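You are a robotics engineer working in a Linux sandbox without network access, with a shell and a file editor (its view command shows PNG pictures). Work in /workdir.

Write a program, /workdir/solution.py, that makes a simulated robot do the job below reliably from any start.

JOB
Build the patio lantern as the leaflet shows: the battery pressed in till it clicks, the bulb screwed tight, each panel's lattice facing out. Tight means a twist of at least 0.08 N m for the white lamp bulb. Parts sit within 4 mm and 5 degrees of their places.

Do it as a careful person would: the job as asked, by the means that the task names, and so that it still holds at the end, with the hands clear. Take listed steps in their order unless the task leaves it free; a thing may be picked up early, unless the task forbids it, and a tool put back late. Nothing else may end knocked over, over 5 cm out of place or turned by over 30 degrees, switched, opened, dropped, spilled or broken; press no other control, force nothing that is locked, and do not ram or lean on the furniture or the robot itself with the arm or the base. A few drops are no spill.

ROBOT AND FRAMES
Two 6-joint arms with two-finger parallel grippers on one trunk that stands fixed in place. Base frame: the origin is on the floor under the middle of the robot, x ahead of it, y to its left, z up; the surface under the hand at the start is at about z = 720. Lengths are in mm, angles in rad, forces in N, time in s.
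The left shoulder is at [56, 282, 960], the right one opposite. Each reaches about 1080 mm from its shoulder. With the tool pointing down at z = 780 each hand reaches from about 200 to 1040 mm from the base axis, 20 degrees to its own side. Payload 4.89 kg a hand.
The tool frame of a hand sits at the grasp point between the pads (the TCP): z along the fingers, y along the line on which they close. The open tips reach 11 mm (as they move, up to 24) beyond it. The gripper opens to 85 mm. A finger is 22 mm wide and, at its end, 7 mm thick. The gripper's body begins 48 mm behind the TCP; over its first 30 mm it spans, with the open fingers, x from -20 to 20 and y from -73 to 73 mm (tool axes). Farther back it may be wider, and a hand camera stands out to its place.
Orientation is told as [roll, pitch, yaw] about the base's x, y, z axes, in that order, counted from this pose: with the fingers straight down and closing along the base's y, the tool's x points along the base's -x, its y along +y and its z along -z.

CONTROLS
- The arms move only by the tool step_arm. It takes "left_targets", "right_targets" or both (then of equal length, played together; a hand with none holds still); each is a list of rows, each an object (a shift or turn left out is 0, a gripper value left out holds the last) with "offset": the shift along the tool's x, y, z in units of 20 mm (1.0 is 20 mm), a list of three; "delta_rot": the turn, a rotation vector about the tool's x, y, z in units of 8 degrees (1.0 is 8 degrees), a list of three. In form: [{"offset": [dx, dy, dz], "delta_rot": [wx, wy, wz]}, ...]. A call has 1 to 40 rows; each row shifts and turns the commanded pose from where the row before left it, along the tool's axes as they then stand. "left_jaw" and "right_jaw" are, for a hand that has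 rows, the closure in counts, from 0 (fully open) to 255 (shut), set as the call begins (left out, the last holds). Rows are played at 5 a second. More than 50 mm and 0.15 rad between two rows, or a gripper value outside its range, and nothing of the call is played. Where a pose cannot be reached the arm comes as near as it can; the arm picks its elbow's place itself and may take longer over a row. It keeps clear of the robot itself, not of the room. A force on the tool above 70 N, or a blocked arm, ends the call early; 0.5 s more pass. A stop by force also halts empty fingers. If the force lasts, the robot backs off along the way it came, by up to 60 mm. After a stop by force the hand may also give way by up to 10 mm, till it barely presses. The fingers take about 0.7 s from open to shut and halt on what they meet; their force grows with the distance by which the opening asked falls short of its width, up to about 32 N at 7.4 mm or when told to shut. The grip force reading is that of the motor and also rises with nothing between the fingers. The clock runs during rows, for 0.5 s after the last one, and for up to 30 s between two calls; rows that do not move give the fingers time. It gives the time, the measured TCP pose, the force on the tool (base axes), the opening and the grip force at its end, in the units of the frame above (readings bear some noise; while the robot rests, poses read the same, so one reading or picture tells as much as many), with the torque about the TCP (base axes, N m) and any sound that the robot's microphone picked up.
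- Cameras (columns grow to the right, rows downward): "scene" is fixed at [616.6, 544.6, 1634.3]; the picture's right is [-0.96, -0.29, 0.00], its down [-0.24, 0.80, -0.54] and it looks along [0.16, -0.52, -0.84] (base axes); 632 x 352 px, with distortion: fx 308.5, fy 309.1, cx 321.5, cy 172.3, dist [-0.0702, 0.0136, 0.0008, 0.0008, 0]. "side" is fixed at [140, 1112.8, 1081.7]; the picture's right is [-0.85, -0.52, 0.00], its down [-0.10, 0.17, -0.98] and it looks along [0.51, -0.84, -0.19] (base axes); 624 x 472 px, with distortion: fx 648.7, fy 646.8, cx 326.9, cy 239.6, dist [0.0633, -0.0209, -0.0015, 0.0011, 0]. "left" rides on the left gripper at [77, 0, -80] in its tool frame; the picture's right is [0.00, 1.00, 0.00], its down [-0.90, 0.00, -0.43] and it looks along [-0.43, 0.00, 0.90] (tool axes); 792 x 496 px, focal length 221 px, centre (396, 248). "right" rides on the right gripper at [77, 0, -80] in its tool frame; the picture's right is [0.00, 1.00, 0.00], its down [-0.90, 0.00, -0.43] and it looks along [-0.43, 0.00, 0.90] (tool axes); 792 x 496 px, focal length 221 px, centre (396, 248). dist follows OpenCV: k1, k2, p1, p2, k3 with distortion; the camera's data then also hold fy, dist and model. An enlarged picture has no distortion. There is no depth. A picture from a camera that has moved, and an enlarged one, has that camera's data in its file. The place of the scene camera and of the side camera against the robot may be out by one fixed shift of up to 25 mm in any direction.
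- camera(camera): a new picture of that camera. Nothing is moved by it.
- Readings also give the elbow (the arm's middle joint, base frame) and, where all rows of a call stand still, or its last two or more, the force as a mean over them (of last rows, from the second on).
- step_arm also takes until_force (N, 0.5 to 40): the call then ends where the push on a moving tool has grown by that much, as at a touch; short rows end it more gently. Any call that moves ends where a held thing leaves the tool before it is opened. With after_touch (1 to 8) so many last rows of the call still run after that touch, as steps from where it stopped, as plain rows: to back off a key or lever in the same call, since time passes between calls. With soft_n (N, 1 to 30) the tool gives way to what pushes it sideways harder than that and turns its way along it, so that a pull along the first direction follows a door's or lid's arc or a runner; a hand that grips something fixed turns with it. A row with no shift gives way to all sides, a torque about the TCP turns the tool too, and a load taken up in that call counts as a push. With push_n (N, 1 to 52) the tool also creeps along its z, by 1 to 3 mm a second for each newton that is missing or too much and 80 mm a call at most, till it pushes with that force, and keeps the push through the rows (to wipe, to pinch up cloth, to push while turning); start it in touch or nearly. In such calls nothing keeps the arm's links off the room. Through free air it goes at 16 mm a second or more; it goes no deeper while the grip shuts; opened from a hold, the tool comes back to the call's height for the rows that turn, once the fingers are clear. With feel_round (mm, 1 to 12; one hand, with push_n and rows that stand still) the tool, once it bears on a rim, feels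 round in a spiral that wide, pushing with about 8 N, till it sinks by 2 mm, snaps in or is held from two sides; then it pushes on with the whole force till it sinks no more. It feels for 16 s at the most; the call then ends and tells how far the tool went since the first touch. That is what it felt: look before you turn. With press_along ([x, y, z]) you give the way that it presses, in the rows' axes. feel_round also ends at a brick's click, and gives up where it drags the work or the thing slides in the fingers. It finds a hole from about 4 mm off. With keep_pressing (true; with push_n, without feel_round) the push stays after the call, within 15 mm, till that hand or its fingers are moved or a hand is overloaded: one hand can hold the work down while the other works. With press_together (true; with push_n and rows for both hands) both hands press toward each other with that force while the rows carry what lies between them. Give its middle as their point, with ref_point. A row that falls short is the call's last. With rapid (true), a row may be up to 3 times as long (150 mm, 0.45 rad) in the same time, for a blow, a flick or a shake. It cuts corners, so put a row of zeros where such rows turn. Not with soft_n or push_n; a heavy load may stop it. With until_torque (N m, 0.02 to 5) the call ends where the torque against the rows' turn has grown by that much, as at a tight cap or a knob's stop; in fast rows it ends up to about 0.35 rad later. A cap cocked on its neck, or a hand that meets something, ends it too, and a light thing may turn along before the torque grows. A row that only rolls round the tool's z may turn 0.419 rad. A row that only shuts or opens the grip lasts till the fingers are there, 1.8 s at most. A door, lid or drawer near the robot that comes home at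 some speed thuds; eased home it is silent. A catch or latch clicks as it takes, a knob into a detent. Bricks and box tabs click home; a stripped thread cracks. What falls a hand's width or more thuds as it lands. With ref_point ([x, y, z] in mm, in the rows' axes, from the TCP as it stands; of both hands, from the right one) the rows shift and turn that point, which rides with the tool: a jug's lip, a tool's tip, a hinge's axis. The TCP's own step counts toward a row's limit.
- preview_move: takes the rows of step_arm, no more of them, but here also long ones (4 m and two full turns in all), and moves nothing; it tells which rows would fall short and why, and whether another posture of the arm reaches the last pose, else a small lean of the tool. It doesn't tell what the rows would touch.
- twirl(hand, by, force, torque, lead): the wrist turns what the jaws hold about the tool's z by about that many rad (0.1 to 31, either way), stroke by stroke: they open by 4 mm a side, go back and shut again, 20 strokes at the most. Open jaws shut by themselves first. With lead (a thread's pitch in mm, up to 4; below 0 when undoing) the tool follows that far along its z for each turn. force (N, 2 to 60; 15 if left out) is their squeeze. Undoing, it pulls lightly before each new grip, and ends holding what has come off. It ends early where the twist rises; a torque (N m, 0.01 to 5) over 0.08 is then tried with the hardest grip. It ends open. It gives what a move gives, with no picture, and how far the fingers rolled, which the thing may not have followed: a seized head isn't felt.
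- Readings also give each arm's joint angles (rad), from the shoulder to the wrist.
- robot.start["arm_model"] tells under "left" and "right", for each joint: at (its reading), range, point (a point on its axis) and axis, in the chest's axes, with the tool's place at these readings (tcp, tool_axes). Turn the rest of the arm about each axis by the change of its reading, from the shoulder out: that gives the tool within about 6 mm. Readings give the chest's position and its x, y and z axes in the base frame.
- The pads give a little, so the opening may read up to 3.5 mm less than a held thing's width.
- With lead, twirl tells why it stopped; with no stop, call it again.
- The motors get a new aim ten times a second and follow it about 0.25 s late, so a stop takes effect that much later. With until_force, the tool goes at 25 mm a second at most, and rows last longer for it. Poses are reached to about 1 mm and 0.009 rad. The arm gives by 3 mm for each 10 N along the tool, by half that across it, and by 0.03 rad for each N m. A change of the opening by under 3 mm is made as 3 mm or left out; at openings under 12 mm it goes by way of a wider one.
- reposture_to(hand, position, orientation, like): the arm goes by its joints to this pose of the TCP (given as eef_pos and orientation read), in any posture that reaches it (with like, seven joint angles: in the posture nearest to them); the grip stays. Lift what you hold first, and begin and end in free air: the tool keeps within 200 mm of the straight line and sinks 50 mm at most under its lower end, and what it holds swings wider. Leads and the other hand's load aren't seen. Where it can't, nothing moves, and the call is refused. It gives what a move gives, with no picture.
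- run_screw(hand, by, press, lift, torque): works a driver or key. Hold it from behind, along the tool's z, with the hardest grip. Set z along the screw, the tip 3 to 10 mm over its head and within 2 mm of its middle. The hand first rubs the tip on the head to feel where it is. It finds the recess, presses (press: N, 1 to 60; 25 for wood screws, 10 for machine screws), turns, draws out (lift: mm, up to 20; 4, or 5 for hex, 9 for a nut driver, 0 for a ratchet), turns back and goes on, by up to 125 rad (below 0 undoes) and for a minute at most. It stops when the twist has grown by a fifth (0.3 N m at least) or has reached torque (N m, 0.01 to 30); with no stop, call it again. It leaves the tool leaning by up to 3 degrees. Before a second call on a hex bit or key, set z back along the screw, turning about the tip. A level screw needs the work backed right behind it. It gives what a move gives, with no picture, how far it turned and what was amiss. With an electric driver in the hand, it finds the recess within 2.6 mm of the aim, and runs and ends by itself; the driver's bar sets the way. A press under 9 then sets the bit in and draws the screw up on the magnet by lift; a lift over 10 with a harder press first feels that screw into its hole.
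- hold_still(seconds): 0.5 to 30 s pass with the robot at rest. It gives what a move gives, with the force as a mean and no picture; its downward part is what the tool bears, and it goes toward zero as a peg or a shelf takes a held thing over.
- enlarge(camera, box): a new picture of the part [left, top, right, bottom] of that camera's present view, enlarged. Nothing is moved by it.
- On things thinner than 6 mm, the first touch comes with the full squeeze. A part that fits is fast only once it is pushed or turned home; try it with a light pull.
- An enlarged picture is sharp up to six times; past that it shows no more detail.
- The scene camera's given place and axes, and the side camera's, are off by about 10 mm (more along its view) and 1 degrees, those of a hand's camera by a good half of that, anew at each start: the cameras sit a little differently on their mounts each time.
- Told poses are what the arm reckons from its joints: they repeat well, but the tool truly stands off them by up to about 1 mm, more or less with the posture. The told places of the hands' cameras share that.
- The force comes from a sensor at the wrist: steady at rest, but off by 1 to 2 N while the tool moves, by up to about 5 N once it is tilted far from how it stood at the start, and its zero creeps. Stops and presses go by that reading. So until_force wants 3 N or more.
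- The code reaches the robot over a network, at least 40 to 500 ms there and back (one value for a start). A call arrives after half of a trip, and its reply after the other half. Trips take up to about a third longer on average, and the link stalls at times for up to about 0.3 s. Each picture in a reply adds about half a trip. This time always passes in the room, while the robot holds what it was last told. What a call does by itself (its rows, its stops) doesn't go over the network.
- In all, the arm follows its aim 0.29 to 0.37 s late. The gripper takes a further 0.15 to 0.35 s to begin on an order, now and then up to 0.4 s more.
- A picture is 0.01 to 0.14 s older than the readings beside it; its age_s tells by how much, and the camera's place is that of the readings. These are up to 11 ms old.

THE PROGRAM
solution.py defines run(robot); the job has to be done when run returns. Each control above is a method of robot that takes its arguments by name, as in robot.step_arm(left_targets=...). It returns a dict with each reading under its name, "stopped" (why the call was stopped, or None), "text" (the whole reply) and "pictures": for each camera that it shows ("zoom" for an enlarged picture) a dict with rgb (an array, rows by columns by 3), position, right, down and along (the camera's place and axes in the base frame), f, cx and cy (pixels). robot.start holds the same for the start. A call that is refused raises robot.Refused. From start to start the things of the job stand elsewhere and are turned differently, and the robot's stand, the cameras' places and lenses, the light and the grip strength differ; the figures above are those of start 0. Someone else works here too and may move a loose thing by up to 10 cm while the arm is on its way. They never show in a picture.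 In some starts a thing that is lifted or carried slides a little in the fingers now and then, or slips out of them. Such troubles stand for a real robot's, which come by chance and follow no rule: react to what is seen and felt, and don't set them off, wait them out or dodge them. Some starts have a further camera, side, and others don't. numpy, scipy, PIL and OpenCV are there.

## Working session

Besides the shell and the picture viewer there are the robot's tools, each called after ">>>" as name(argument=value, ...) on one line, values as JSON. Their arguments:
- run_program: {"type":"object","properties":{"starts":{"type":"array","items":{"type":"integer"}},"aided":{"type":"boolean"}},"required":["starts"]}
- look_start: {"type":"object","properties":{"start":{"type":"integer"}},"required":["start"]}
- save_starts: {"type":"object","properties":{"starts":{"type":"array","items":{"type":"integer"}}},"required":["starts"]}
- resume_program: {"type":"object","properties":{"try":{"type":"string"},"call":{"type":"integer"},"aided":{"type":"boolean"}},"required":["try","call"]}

Start 0 reads:
time_s: 0.0
left_eef_pos: [650.1, 267.6, 1033.5]
left_orientation: [0.0, 0.002, 0.0]
left_force: [0.0, 0.0, 0.0]
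left_wrist_torque: [0.0, 0.0, 0.0]
left_opening: 85.1
left_grasp_force: 0.0
left_joint angles: [0.031, 0.272, 0.0, 1.541, 1.812, 1.571, 0.031]
left_elbow: [174.0, 409.0, 1369.1]
right_eef_pos: [680.8, -282.9, 1019.9]
right_orientation: [0.002, -0.002, -0.004]
right_force: [0.0, 0.0, 0.0]
right_wrist_torque: [0.0, 0.0, 0.0]
right_opening: 85.1
right_grasp_force: 0.0
right_joint angles: [0.003, 0.34, 0.0, 1.485, 1.827, 1.569, 0.007]
right_elbow: [202.0, -412.0, 1361.0]
chest position: [-0.1, 0.1, 959.8]
chest axes: [[1.0, 0.0, 0.0], [0.0, 1.0, 0.0], [0.0, 0.0, 1.0]]
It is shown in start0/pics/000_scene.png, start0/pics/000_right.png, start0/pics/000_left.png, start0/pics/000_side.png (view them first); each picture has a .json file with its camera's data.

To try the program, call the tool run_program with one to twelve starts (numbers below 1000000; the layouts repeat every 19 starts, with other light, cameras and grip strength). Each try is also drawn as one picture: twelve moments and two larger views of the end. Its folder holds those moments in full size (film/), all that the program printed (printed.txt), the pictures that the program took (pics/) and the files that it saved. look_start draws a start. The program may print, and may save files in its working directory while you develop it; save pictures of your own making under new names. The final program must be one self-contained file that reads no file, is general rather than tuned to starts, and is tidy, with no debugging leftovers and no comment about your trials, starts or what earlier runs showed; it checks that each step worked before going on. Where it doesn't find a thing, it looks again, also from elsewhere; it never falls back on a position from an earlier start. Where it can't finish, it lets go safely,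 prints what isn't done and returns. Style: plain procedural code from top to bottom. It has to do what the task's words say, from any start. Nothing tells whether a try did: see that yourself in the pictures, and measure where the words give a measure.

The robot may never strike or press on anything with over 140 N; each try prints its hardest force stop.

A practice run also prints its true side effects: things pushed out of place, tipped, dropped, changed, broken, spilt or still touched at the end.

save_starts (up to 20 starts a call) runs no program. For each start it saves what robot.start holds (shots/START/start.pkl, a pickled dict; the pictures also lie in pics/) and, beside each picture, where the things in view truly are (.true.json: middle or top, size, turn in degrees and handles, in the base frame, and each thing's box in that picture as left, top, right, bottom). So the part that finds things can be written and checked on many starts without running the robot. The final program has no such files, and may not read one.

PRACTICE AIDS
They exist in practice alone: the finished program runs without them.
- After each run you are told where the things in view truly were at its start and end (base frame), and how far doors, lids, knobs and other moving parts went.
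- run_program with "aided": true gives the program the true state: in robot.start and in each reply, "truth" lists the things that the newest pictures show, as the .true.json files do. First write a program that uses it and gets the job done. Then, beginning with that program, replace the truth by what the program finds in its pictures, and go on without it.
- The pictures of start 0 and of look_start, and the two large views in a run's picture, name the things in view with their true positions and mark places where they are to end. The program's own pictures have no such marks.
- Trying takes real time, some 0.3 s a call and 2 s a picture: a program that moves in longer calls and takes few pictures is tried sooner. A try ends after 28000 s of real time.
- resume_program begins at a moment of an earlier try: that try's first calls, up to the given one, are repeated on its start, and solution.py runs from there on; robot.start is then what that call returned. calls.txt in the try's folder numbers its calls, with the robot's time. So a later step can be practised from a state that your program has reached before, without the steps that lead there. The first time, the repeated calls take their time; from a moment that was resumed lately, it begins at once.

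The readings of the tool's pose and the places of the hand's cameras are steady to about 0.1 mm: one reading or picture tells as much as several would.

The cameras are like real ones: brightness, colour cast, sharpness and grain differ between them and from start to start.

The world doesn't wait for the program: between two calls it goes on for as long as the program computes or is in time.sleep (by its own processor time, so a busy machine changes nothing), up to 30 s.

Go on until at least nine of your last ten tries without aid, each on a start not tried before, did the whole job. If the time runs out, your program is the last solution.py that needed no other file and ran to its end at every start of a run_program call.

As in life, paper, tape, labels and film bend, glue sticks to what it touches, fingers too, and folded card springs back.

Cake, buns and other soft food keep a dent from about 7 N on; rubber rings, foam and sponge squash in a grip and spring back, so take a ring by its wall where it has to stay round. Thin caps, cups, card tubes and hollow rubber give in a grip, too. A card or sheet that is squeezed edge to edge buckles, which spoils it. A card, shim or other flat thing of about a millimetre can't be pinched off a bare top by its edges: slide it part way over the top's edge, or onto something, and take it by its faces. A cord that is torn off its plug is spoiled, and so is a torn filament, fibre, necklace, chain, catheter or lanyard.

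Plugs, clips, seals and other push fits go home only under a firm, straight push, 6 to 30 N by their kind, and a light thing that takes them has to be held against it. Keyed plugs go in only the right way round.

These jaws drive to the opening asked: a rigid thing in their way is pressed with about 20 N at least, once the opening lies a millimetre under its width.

```bash
cd /workdir; ls -laR . | head -50; cat start0/pics/*.json; nproc; free -g; python3 -c "import numpy, scipy, cv2, PIL; print(numpy.__version__, scipy.__version__, cv2.__version__, PIL.__version__)"
```

```text
.:
total 16
drwxr-xr-x  4 agent agent 4096 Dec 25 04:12 .
drwxr-xr-x 22 root  root  4096 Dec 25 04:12 ..
drwxr-xr-x  2 agent agent 4096 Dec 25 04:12 pics
drwxr-xr-x  3 agent agent 4096 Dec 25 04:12 start0

./pics:
total 8
drwxr-xr-x 2 agent agent 4096 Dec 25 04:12 .
drwxr-xr-x 4 agent agent 4096 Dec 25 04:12 ..

./start0:
total 12
drwxr-xr-x 3 agent agent 4096 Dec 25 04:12 .
drwxr-xr-x 4 agent agent 4096 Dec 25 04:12 ..
drwxr-xr-x 2 agent agent 4096 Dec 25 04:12 pics

./start0/pics:
total 1908
drwxr-xr-x 2 agent agent   4096 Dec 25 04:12 .
drwxr-xr-x 3 agent agent   4096 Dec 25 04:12 ..
-rw-r--r-- 1 agent agent    195 Jan  1  1970 000_left.json
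-rw-r--r-- 1 agent agent 639986 Jan  1  1970 000_left.png
-rw-r--r-- 1 agent agent    195 Jan  1  1970 000_right.json
-rw-r--r-- 1 agent agent 564509 Jan  1  1970 000_right.png
-rw-r--r-- 1 agent agent    274 Jan  1  1970 000_scene.json
-rw-r--r-- 1 agent agent 319162 Jan  1  1970 000_scene.png
-rw-r--r-- 1 agent agent    276 Jan  1  1970 000_side.json
-rw-r--r-- 1 agent agent 398938 Jan  1  1970 000_side.png
{"position": [573.1, 267.1, 1114.6], "right": [0.0019, 1.0, -0.0007], "down": [0.9033, -0.0014, 0.4291], "along": [0.4292, -0.0013, -0.9033], "f": 221.1, "cx": 396.0, "cy": 248.0, "age_s": 0.039}{"position": [604.0, -282.6, 1099.8], "right": [0.0046, 1.0, 0.0016], "down": [0.9025, -0.0049, 0.4307], "along": [0.4308, -0.0005, -0.9025], "f": 221.1, "cx": 396.0, "cy": 248.0, "age_s": 0.024}{"position": [616.6, 544.6, 1634.3], "right": [-0.9576, -0.288, 0.0], "down": [-0.2419, 0.8042, -0.5429], "along": [0.1563, -0.5199, -0.8398], "f": 308.5, "cx": 321.5, "cy": 172.3, "fy": 309.1, "dist": [-0.0702, 0.0136, 0.0008, 0.0008, 0], "model": "radial", "age_s": 0.021}{"position": [140.0, 1112.8, 1081.7], "right": [-0.8514, -0.5246, 0.0], "down": [-0.102, 0.1655, -0.9809], "along": [0.5145, -0.8351, -0.1944], "f": 648.7, "cx": 326.9, "cy": 239.6, "fy": 646.8, "dist": [0.0633, -0.0209, -0.0015, 0.0011, 0], "model": "radial", "age_s": 0.033}2
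               total        used        free      shared  buff/cache   available
Mem:               3           0           3           0           0           3
Swap:              0           0           0
2.3.5 1.16.1 4.12.0 12.3.0
```

View /workdir/start0/pics/000_scene.png

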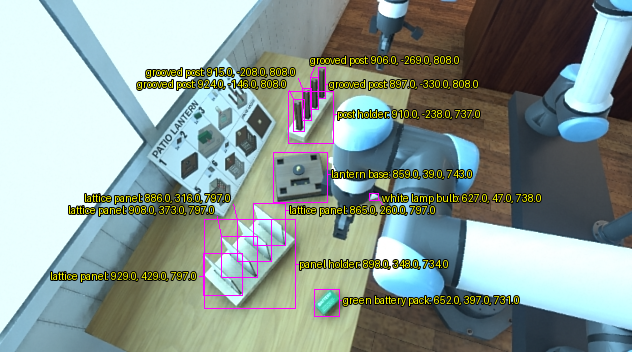

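View /workdir/start0/pics/000_right.png

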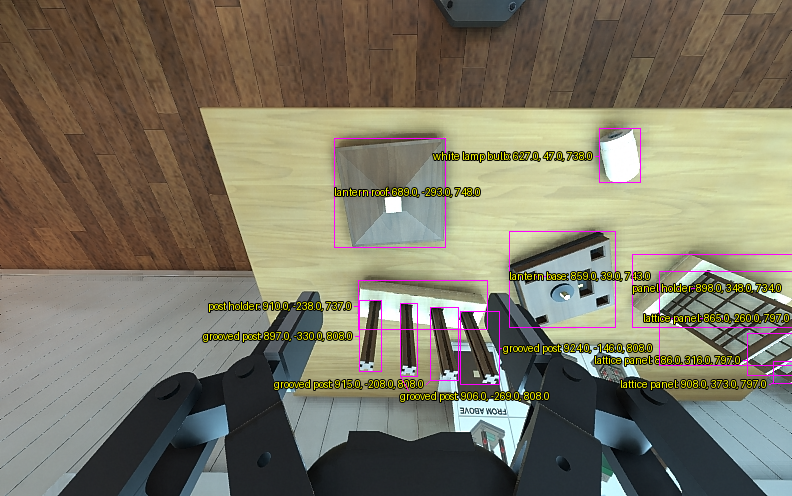

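View /workdir/start0/pics/000_left.png

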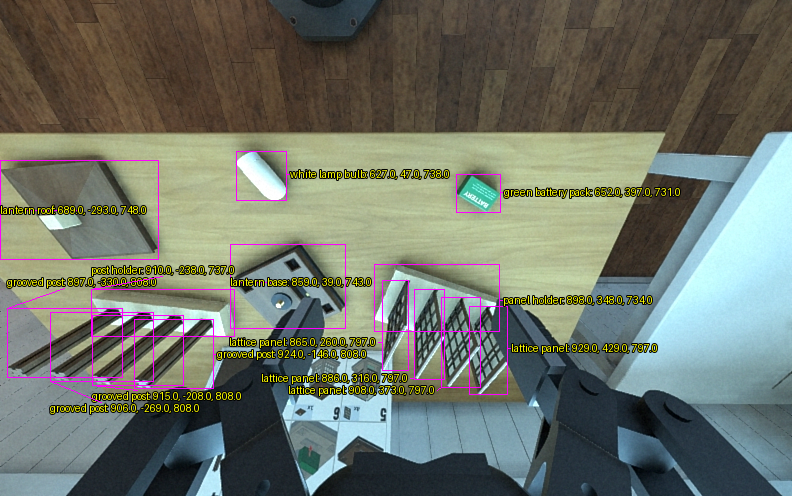

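View /workdir/start0/pics/000_side.png

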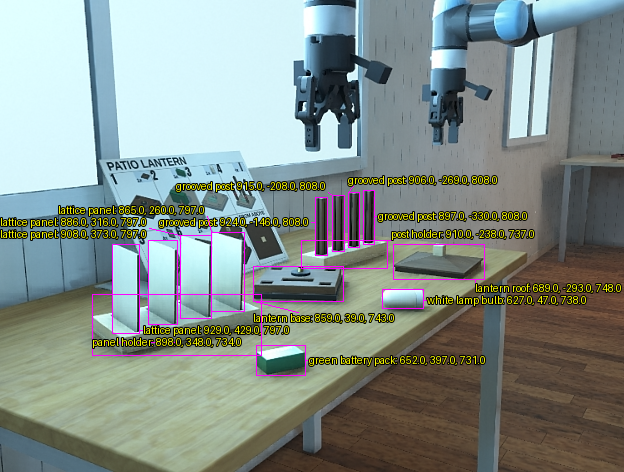

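>>> save_starts(starts=[0,1,2,3,4,5,6,7,8,9,10,11,12,13,14,15,16,17,18])

```text
shots/0: start.pkl, pics/000_scene.true.json, pics/000_right.true.json, pics/000_left.true.json, pics/000_side.true.json
shots/1: start.pkl, pics/000_scene.true.json, pics/000_right.true.json, pics/000_left.true.json, pics/000_side.true.json
shots/2: start.pkl, pics/000_scene.true.json, pics/000_right.true.json, pics/000_left.true.json, pics/000_side.true.json
shots/3: start.pkl, pics/000_scene.true.json, pics/000_right.true.json, pics/000_left.true.json, pics/000_side.true.json
shots/4: start.pkl, pics/000_scene.true.json, pics/000_right.true.json, pics/000_left.true.json, pics/000_side.true.json
shots/5: start.pkl, pics/000_scene.true.json, pics/000_right.true.json, pics/000_left.true.json, pics/000_side.true.json
shots/6: start.pkl, pics/000_scene.true.json, pics/000_right.true.json, pics/000_left.true.json, pics/000_side.true.json
shots/7: start.pkl, pics/000_scene.true.json, pics/000_right.true.json, pics/000_left.true.json, pics/000_side.true.json
shots/8: start.pkl, pics/000_scene.true.json, pics/000_right.true.json, pics/000_left.true.json, pics/000_side.true.json
shots/9: start.pkl, pics/000_scene.true.json, pics/000_right.true.json, pics/000_left.true.json, pics/000_side.true.json
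shots/10: start.pkl, pics/000_scene.true.json, pics/000_right.true.json, pics/000_left.true.json, pics/000_side.true.json
shots/11: start.pkl, pics/000_scene.true.json, pics/000_right.true.json, pics/000_left.true.json, pics/000_side.true.json
shots/12: start.pkl, pics/000_scene.true.json, pics/000_right.true.json, pics/000_left.true.json, pics/000_side.true.json
shots/13: start.pkl, pics/000_scene.true.json, pics/000_right.true.json, pics/000_left.true.json, pics/000_side.true.json
shots/14: start.pkl, pics/000_scene.true.json, pics/000_right.true.json, pics/000_left.true.json, pics/000_side.true.json
shots/15: start.pkl, pics/000_scene.true.json, pics/000_right.true.json, pics/000_left.true.json, pics/000_side.true.json
shots/16: start.pkl, pics/000_scene.true.json, pics/000_right.true.json, pics/000_left.true.json, pics/000_side.true.json
shots/17: start.pkl, pics/000_scene.true.json, pics/000_right.true.json, pics/000_left.true.json, pics/000_side.true.json
shots/18: start.pkl, pics/000_scene.true.json, pics/000_right.true.json, pics/000_left.true.json, pics/000_side.true.json
```

```bash
cd /workdir; ls shots/0 shots/0/pics; cat shots/0/pics/000_right.true.json; echo; python3 -c "
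import pickle
d=pickle.load(open('shots/0/start.pkl','rb'))
for k,v in d.items():
    if k=='pictures':
        for c,p in v.items(): print(c,{a:(b.shape if a=='rgb' else b) for a,b in p.items()})
    else: print(k,v)
"
```

```text
shots/0:
pics
start.pkl

shots/0/pics:
000_left.json
000_left.png
000_left.true.json
000_right.json
000_right.png
000_right.true.json
000_scene.json
000_scene.png
000_scene.true.json
000_side.json
000_side.png
000_side.true.json
{"time_s": 0.0, "things": [{"name": "lantern base", "centre": [859.0, 39.0, 743.0], "size": [164.0, 164.0, 47.0], "yaw": -154.0, "tilt": 0, "foot_top_z": [720.0, 767.0], "box": [509, 231, 615, 327]}, {"name": "grooved post", "centre": [924.0, -146.0, 808.0], "size": [20.0, 20.0, 156.0], "yaw": -98.0, "tilt": 0, "foot_top_z": [730.0, 886.0], "box": [460, 311, 499, 384]}, {"name": "grooved post", "centre": [915.0, -208.0, 808.0], "size": [20.0, 20.0, 156.0], "yaw": -98.0, "tilt": 0, "foot_top_z": [730.0, 886.0], "box": [430, 307, 458, 380]}, {"name": "grooved post", "centre": [906.0, -269.0, 808.0], "size": [20.0, 20.0, 156.0], "yaw": -98.0, "tilt": 0, "foot_top_z": [730.0, 886.0], "box": [400, 303, 417, 376]}, {"name": "grooved post", "centre": [897.0, -330.0, 808.0], "size": [20.0, 20.0, 156.0], "yaw": -98.0, "tilt": 0, "foot_top_z": [730.0, 886.0], "box": [359, 300, 381, 371]}, {"name": "lattice panel", "centre": [929.0, 429.0, 797.0], "size": [103.0, 4.0, 139.0], "yaw": -21.0, "tilt": 3, "foot_top_z": [728.0, 867.0]}, {"name": "lattice panel", "centre": [908.0, 373.0, 797.0], "size": [103.0, 4.0, 139.0], "yaw": -21.0, "tilt": 3, "foot_top_z": [728.0, 867.0], "box": [773, 361, 792, 383]}, {"name": "lattice panel", "centre": [886.0, 316.0, 797.0], "size": [103.0, 4.0, 139.0], "yaw": -21.0, "tilt": 3, "foot_top_z": [728.0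, 867.0], "box": [747, 333, 792, 375]}, {"name": "lattice panel", "centre": [865.0, 260.0, 797.0], "size": [103.0, 4.0, 139.0], "yaw": -21.0, "tilt": 3, "foot_top_z": [728.0, 867.0], "box": [659, 271, 792, 365]}, {"name": "lantern roof", "centre": [689.0, -293.0, 748.0], "size": [166.0, 166.0, 56.0], "yaw": 5.0, "tilt": 0, "foot_top_z": [720.0, 776.0], "box": [334, 138, 445, 247]}, {"name": "green battery pack", "centre": [652.0, 397.0, 731.0], "size": [60.0, 22.0, 36.0], "yaw": 61.0, "tilt": 90, "foot_top_z": [720.0, 742.0]}, {"name": "white lamp bulb", "centre": [627.0, 47.0, 738.0], "size": [36.0, 36.0, 74.0], "yaw": -59.0, "tilt": 90, "foot_top_z": [720.0, 756.0], "box": [599, 128, 640, 182]}, {"name": "post holder", "centre": [910.0, -238.0, 737.0], "size": [70.0, 250.0, 34.0], "yaw": -8.0, "tilt": 0, "foot_top_z": [720.0, 754.0], "box": [358, 280, 487, 329]}, {"name": "panel holder", "centre": [898.0, 348.0, 734.0], "size": [132.0, 240.0, 28.0], "yaw": -21.0, "tilt": 0, "foot_top_z": [720.0, 748.0], "box": [632, 254, 792, 327]}]}
stopped None
text time_s: 0.0
left_eef_pos: [650.1, 267.6, 1033.5]
left_orientation: [0.0, 0.002, 0.0]
left_force: [0.0, 0.0, 0.0]
left_wrist_torque: [0.0, 0.0, 0.0]
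left_opening: 85.1
left_grasp_force: 0.0
left_joint angles: [0.031, 0.272, 0.0, 1.541, 1.812, 1.571, 0.031]
left_elbow: [174.0, 409.0, 1369.1]
right_eef_pos: [680.8, -282.9, 1019.9]
right_orientation: [0.002, -0.002, -0.004]
right_force: [0.0, 0.0, 0.0]
right_wrist_torque: [0.0, 0.0, 0.0]
right_opening: 85.1
right_grasp_force: 0.0
right_joint angles: [0.003, 0.34, 0.0, 1.485, 1.827, 1.569, 0.007]
right_elbow: [202.0, -412.0, 1361.0]
chest position: [-0.1, 0.1, 959.8]
chest axes: [[1.0, 0.0, 0.0], [0.0, 1.0, 0.0], [0.0, 0.0, 1.0]]
time_s 0.0
left_eef_pos [650.1, 267.6, 1033.5]
left_orientation [0.0, 0.002, 0.0]
left_force [0.0, 0.0, 0.0]
left_wrist_torque [0.0, 0.0, 0.0]
left_opening 85.1
left_grasp_force 0.0
left_joint angles [0.031, 0.272, 0.0, 1.541, 1.812, 1.571, 0.031]
left_elbow [174.0, 409.0, 1369.1]
right_eef_pos [680.8, -282.9, 1019.9]
right_orientation [0.002, -0.002, -0.004]
right_force [0.0, 0.0, 0.0]
right_wrist_torque [0.0, 0.0, 0.0]
right_opening 85.1
right_grasp_force 0.0
right_joint angles [0.003, 0.34, 0.0, 1.485, 1.827, 1.569, 0.007]
right_elbow [202.0, -412.0, 1361.0]
chest position [-0.1, 0.1, 959.8]
chest axes [[1.0, 0.0, 0.0], [0.0, 1.0, 0.0], [0.0, 0.0, 1.0]]
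scene {'position': array([ 616.6,  544.6, 1634.3]), 'right': array([-0.9576, -0.288 ,  0.    ]), 'down': array([-0.2419,  0.8042, -0.5429]), 'along': array([ 0.1563, -0.5199, -0.8398]), 'f': 308.5, 'cx': 321.5, 'cy': 172.3, 'fy': 309.1, 'dist': array([-0.0702,  0.0136,  0.0008,  0.0008,  0.    ]), 'model': 'radial', 'age_s': 0.021, 'rgb': (352, 632, 3)}
right {'position': array([ 604. , -282.6, 1099.8]), 'right': array([0.0046, 1.    , 0.0016]), 'down': array([ 0.9025, -0.0049,  0.4307]), 'along': array([ 4.308e-01, -5.000e-04, -9.025e-01]), 'f': 221.1, 'cx': 396.0, 'cy': 248.0, 'age_s': 0.024, 'rgb': (496, 792, 3)}
left {'position': array([ 573.1,  267.1, 1114.6]), 'right': array([ 1.9e-03,  1.0e+00, -7.0e-04]), 'down': array([ 0.9033, -0.0014,  0.4291]), 'along': array([ 0.4292, -0.0013, -0.9033]), 'f': 221.1, 'cx': 396.0, 'cy': 248.0, 'age_s': 0.039, 'rgb': (496, 792, 3)}
side {'position': array([ 140. , 1112.8, 1081.7]), 'right': array([-0.8514, -0.5246,  0.    ]), 'down': array([-0.102 ,  0.1655, -0.9809]), 'along': array([ 0.5145, -0.8351, -0.1944]), 'f': 648.7, 'cx': 326.9, 'cy': 239.6, 'fy': 646.8, 'dist': array([ 0.0633, -0.0209, -0.0015,  0.0011,  0.    ]), 'model': 'radial', 'age_s': 0.033, 'rgb': (472, 624, 3)}
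arm_model {'left': {'at': [0.03089, 0.27175, 0.0, 1.54078, 1.8113, 1.57115, 0.03107], 'range': [[-2.96706, 2.96706], [-1.65806, 1.95477], [0.0, 0.0], [0.03491, 2.86234], [-1.15192, 4.76475], [-2.96706, 2.96706], [-3.05433, 3.05433]], 'point': [[60.0, 420.0, 0.0], [55.7, 282.1, 0.0], [55.7, 282.1, 0.0], [173.8, 409.5, 409.4], [554.2, 397.7, 315.6], [550.3, 270.8, 315.6], [650.1, 267.7, 215.5]], 'axis': [[0.0, 0.0, -1.0], [0.0309, 0.9995, 0.0], [0.0, 0.0, 0.0], [0.0309, 0.9995, 0.0], [-0.0309, -0.9995, 0.0], [0.9995, -0.0309, -0.0011], [0.0011, -0.0003, 1.0]], 'slides': [False, False, False, False, False, False, False], 'tcp': [650.0, 267.8, 73.5], 'tool_axes': [[-1.0, -0.0001, 0.0011], [-0.0001, 1.0, 0.0003], [-0.0011, 0.0003, -1.0]]}, 'right': {'at': [0.00401, 0.34051, 0.0, 1.48545, 1.82719, 1.56818, 0.00698], 'range': [[-2.96706, 2.96706], [-1.65806, 1.95477], [0.0, 0.0], [0.03491, 2.86234], [-1.15192, 4.76475], [-2.96706, 2.96706], [-3.05433, 3.05433]], 'point': [[60.0, -420.0, 0.0], [59.4, -282.0, 0.0], [59.4, -282.0, 0.0], [201.9, -412.4, 400.6], [581.2, -410.9, 301.6], [580.7, -283.9, 301.6], [680.8, -283.2, 201.7]], 'axis': [[0.0, 0.0, 1.0], [-0.0041, 1.0, 0.0], [0.0, 0.0, 0.0], [-0.0041, 1.0, 0.0], [0.0041, -1.0, 0.0], [-1.0, -0.0041, -0.0012], [0.0012, 0.0026, -1.0]], 'slides': [False, False, False, False, False, False, False], 'tcp': [681.0, -282.8, 59.7], 'tool_axes': [[-1.0, 0.003, -0.0012], [0.003, 1.0, 0.0026], [0.0012, 0.0026, -1.0]]}}
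```

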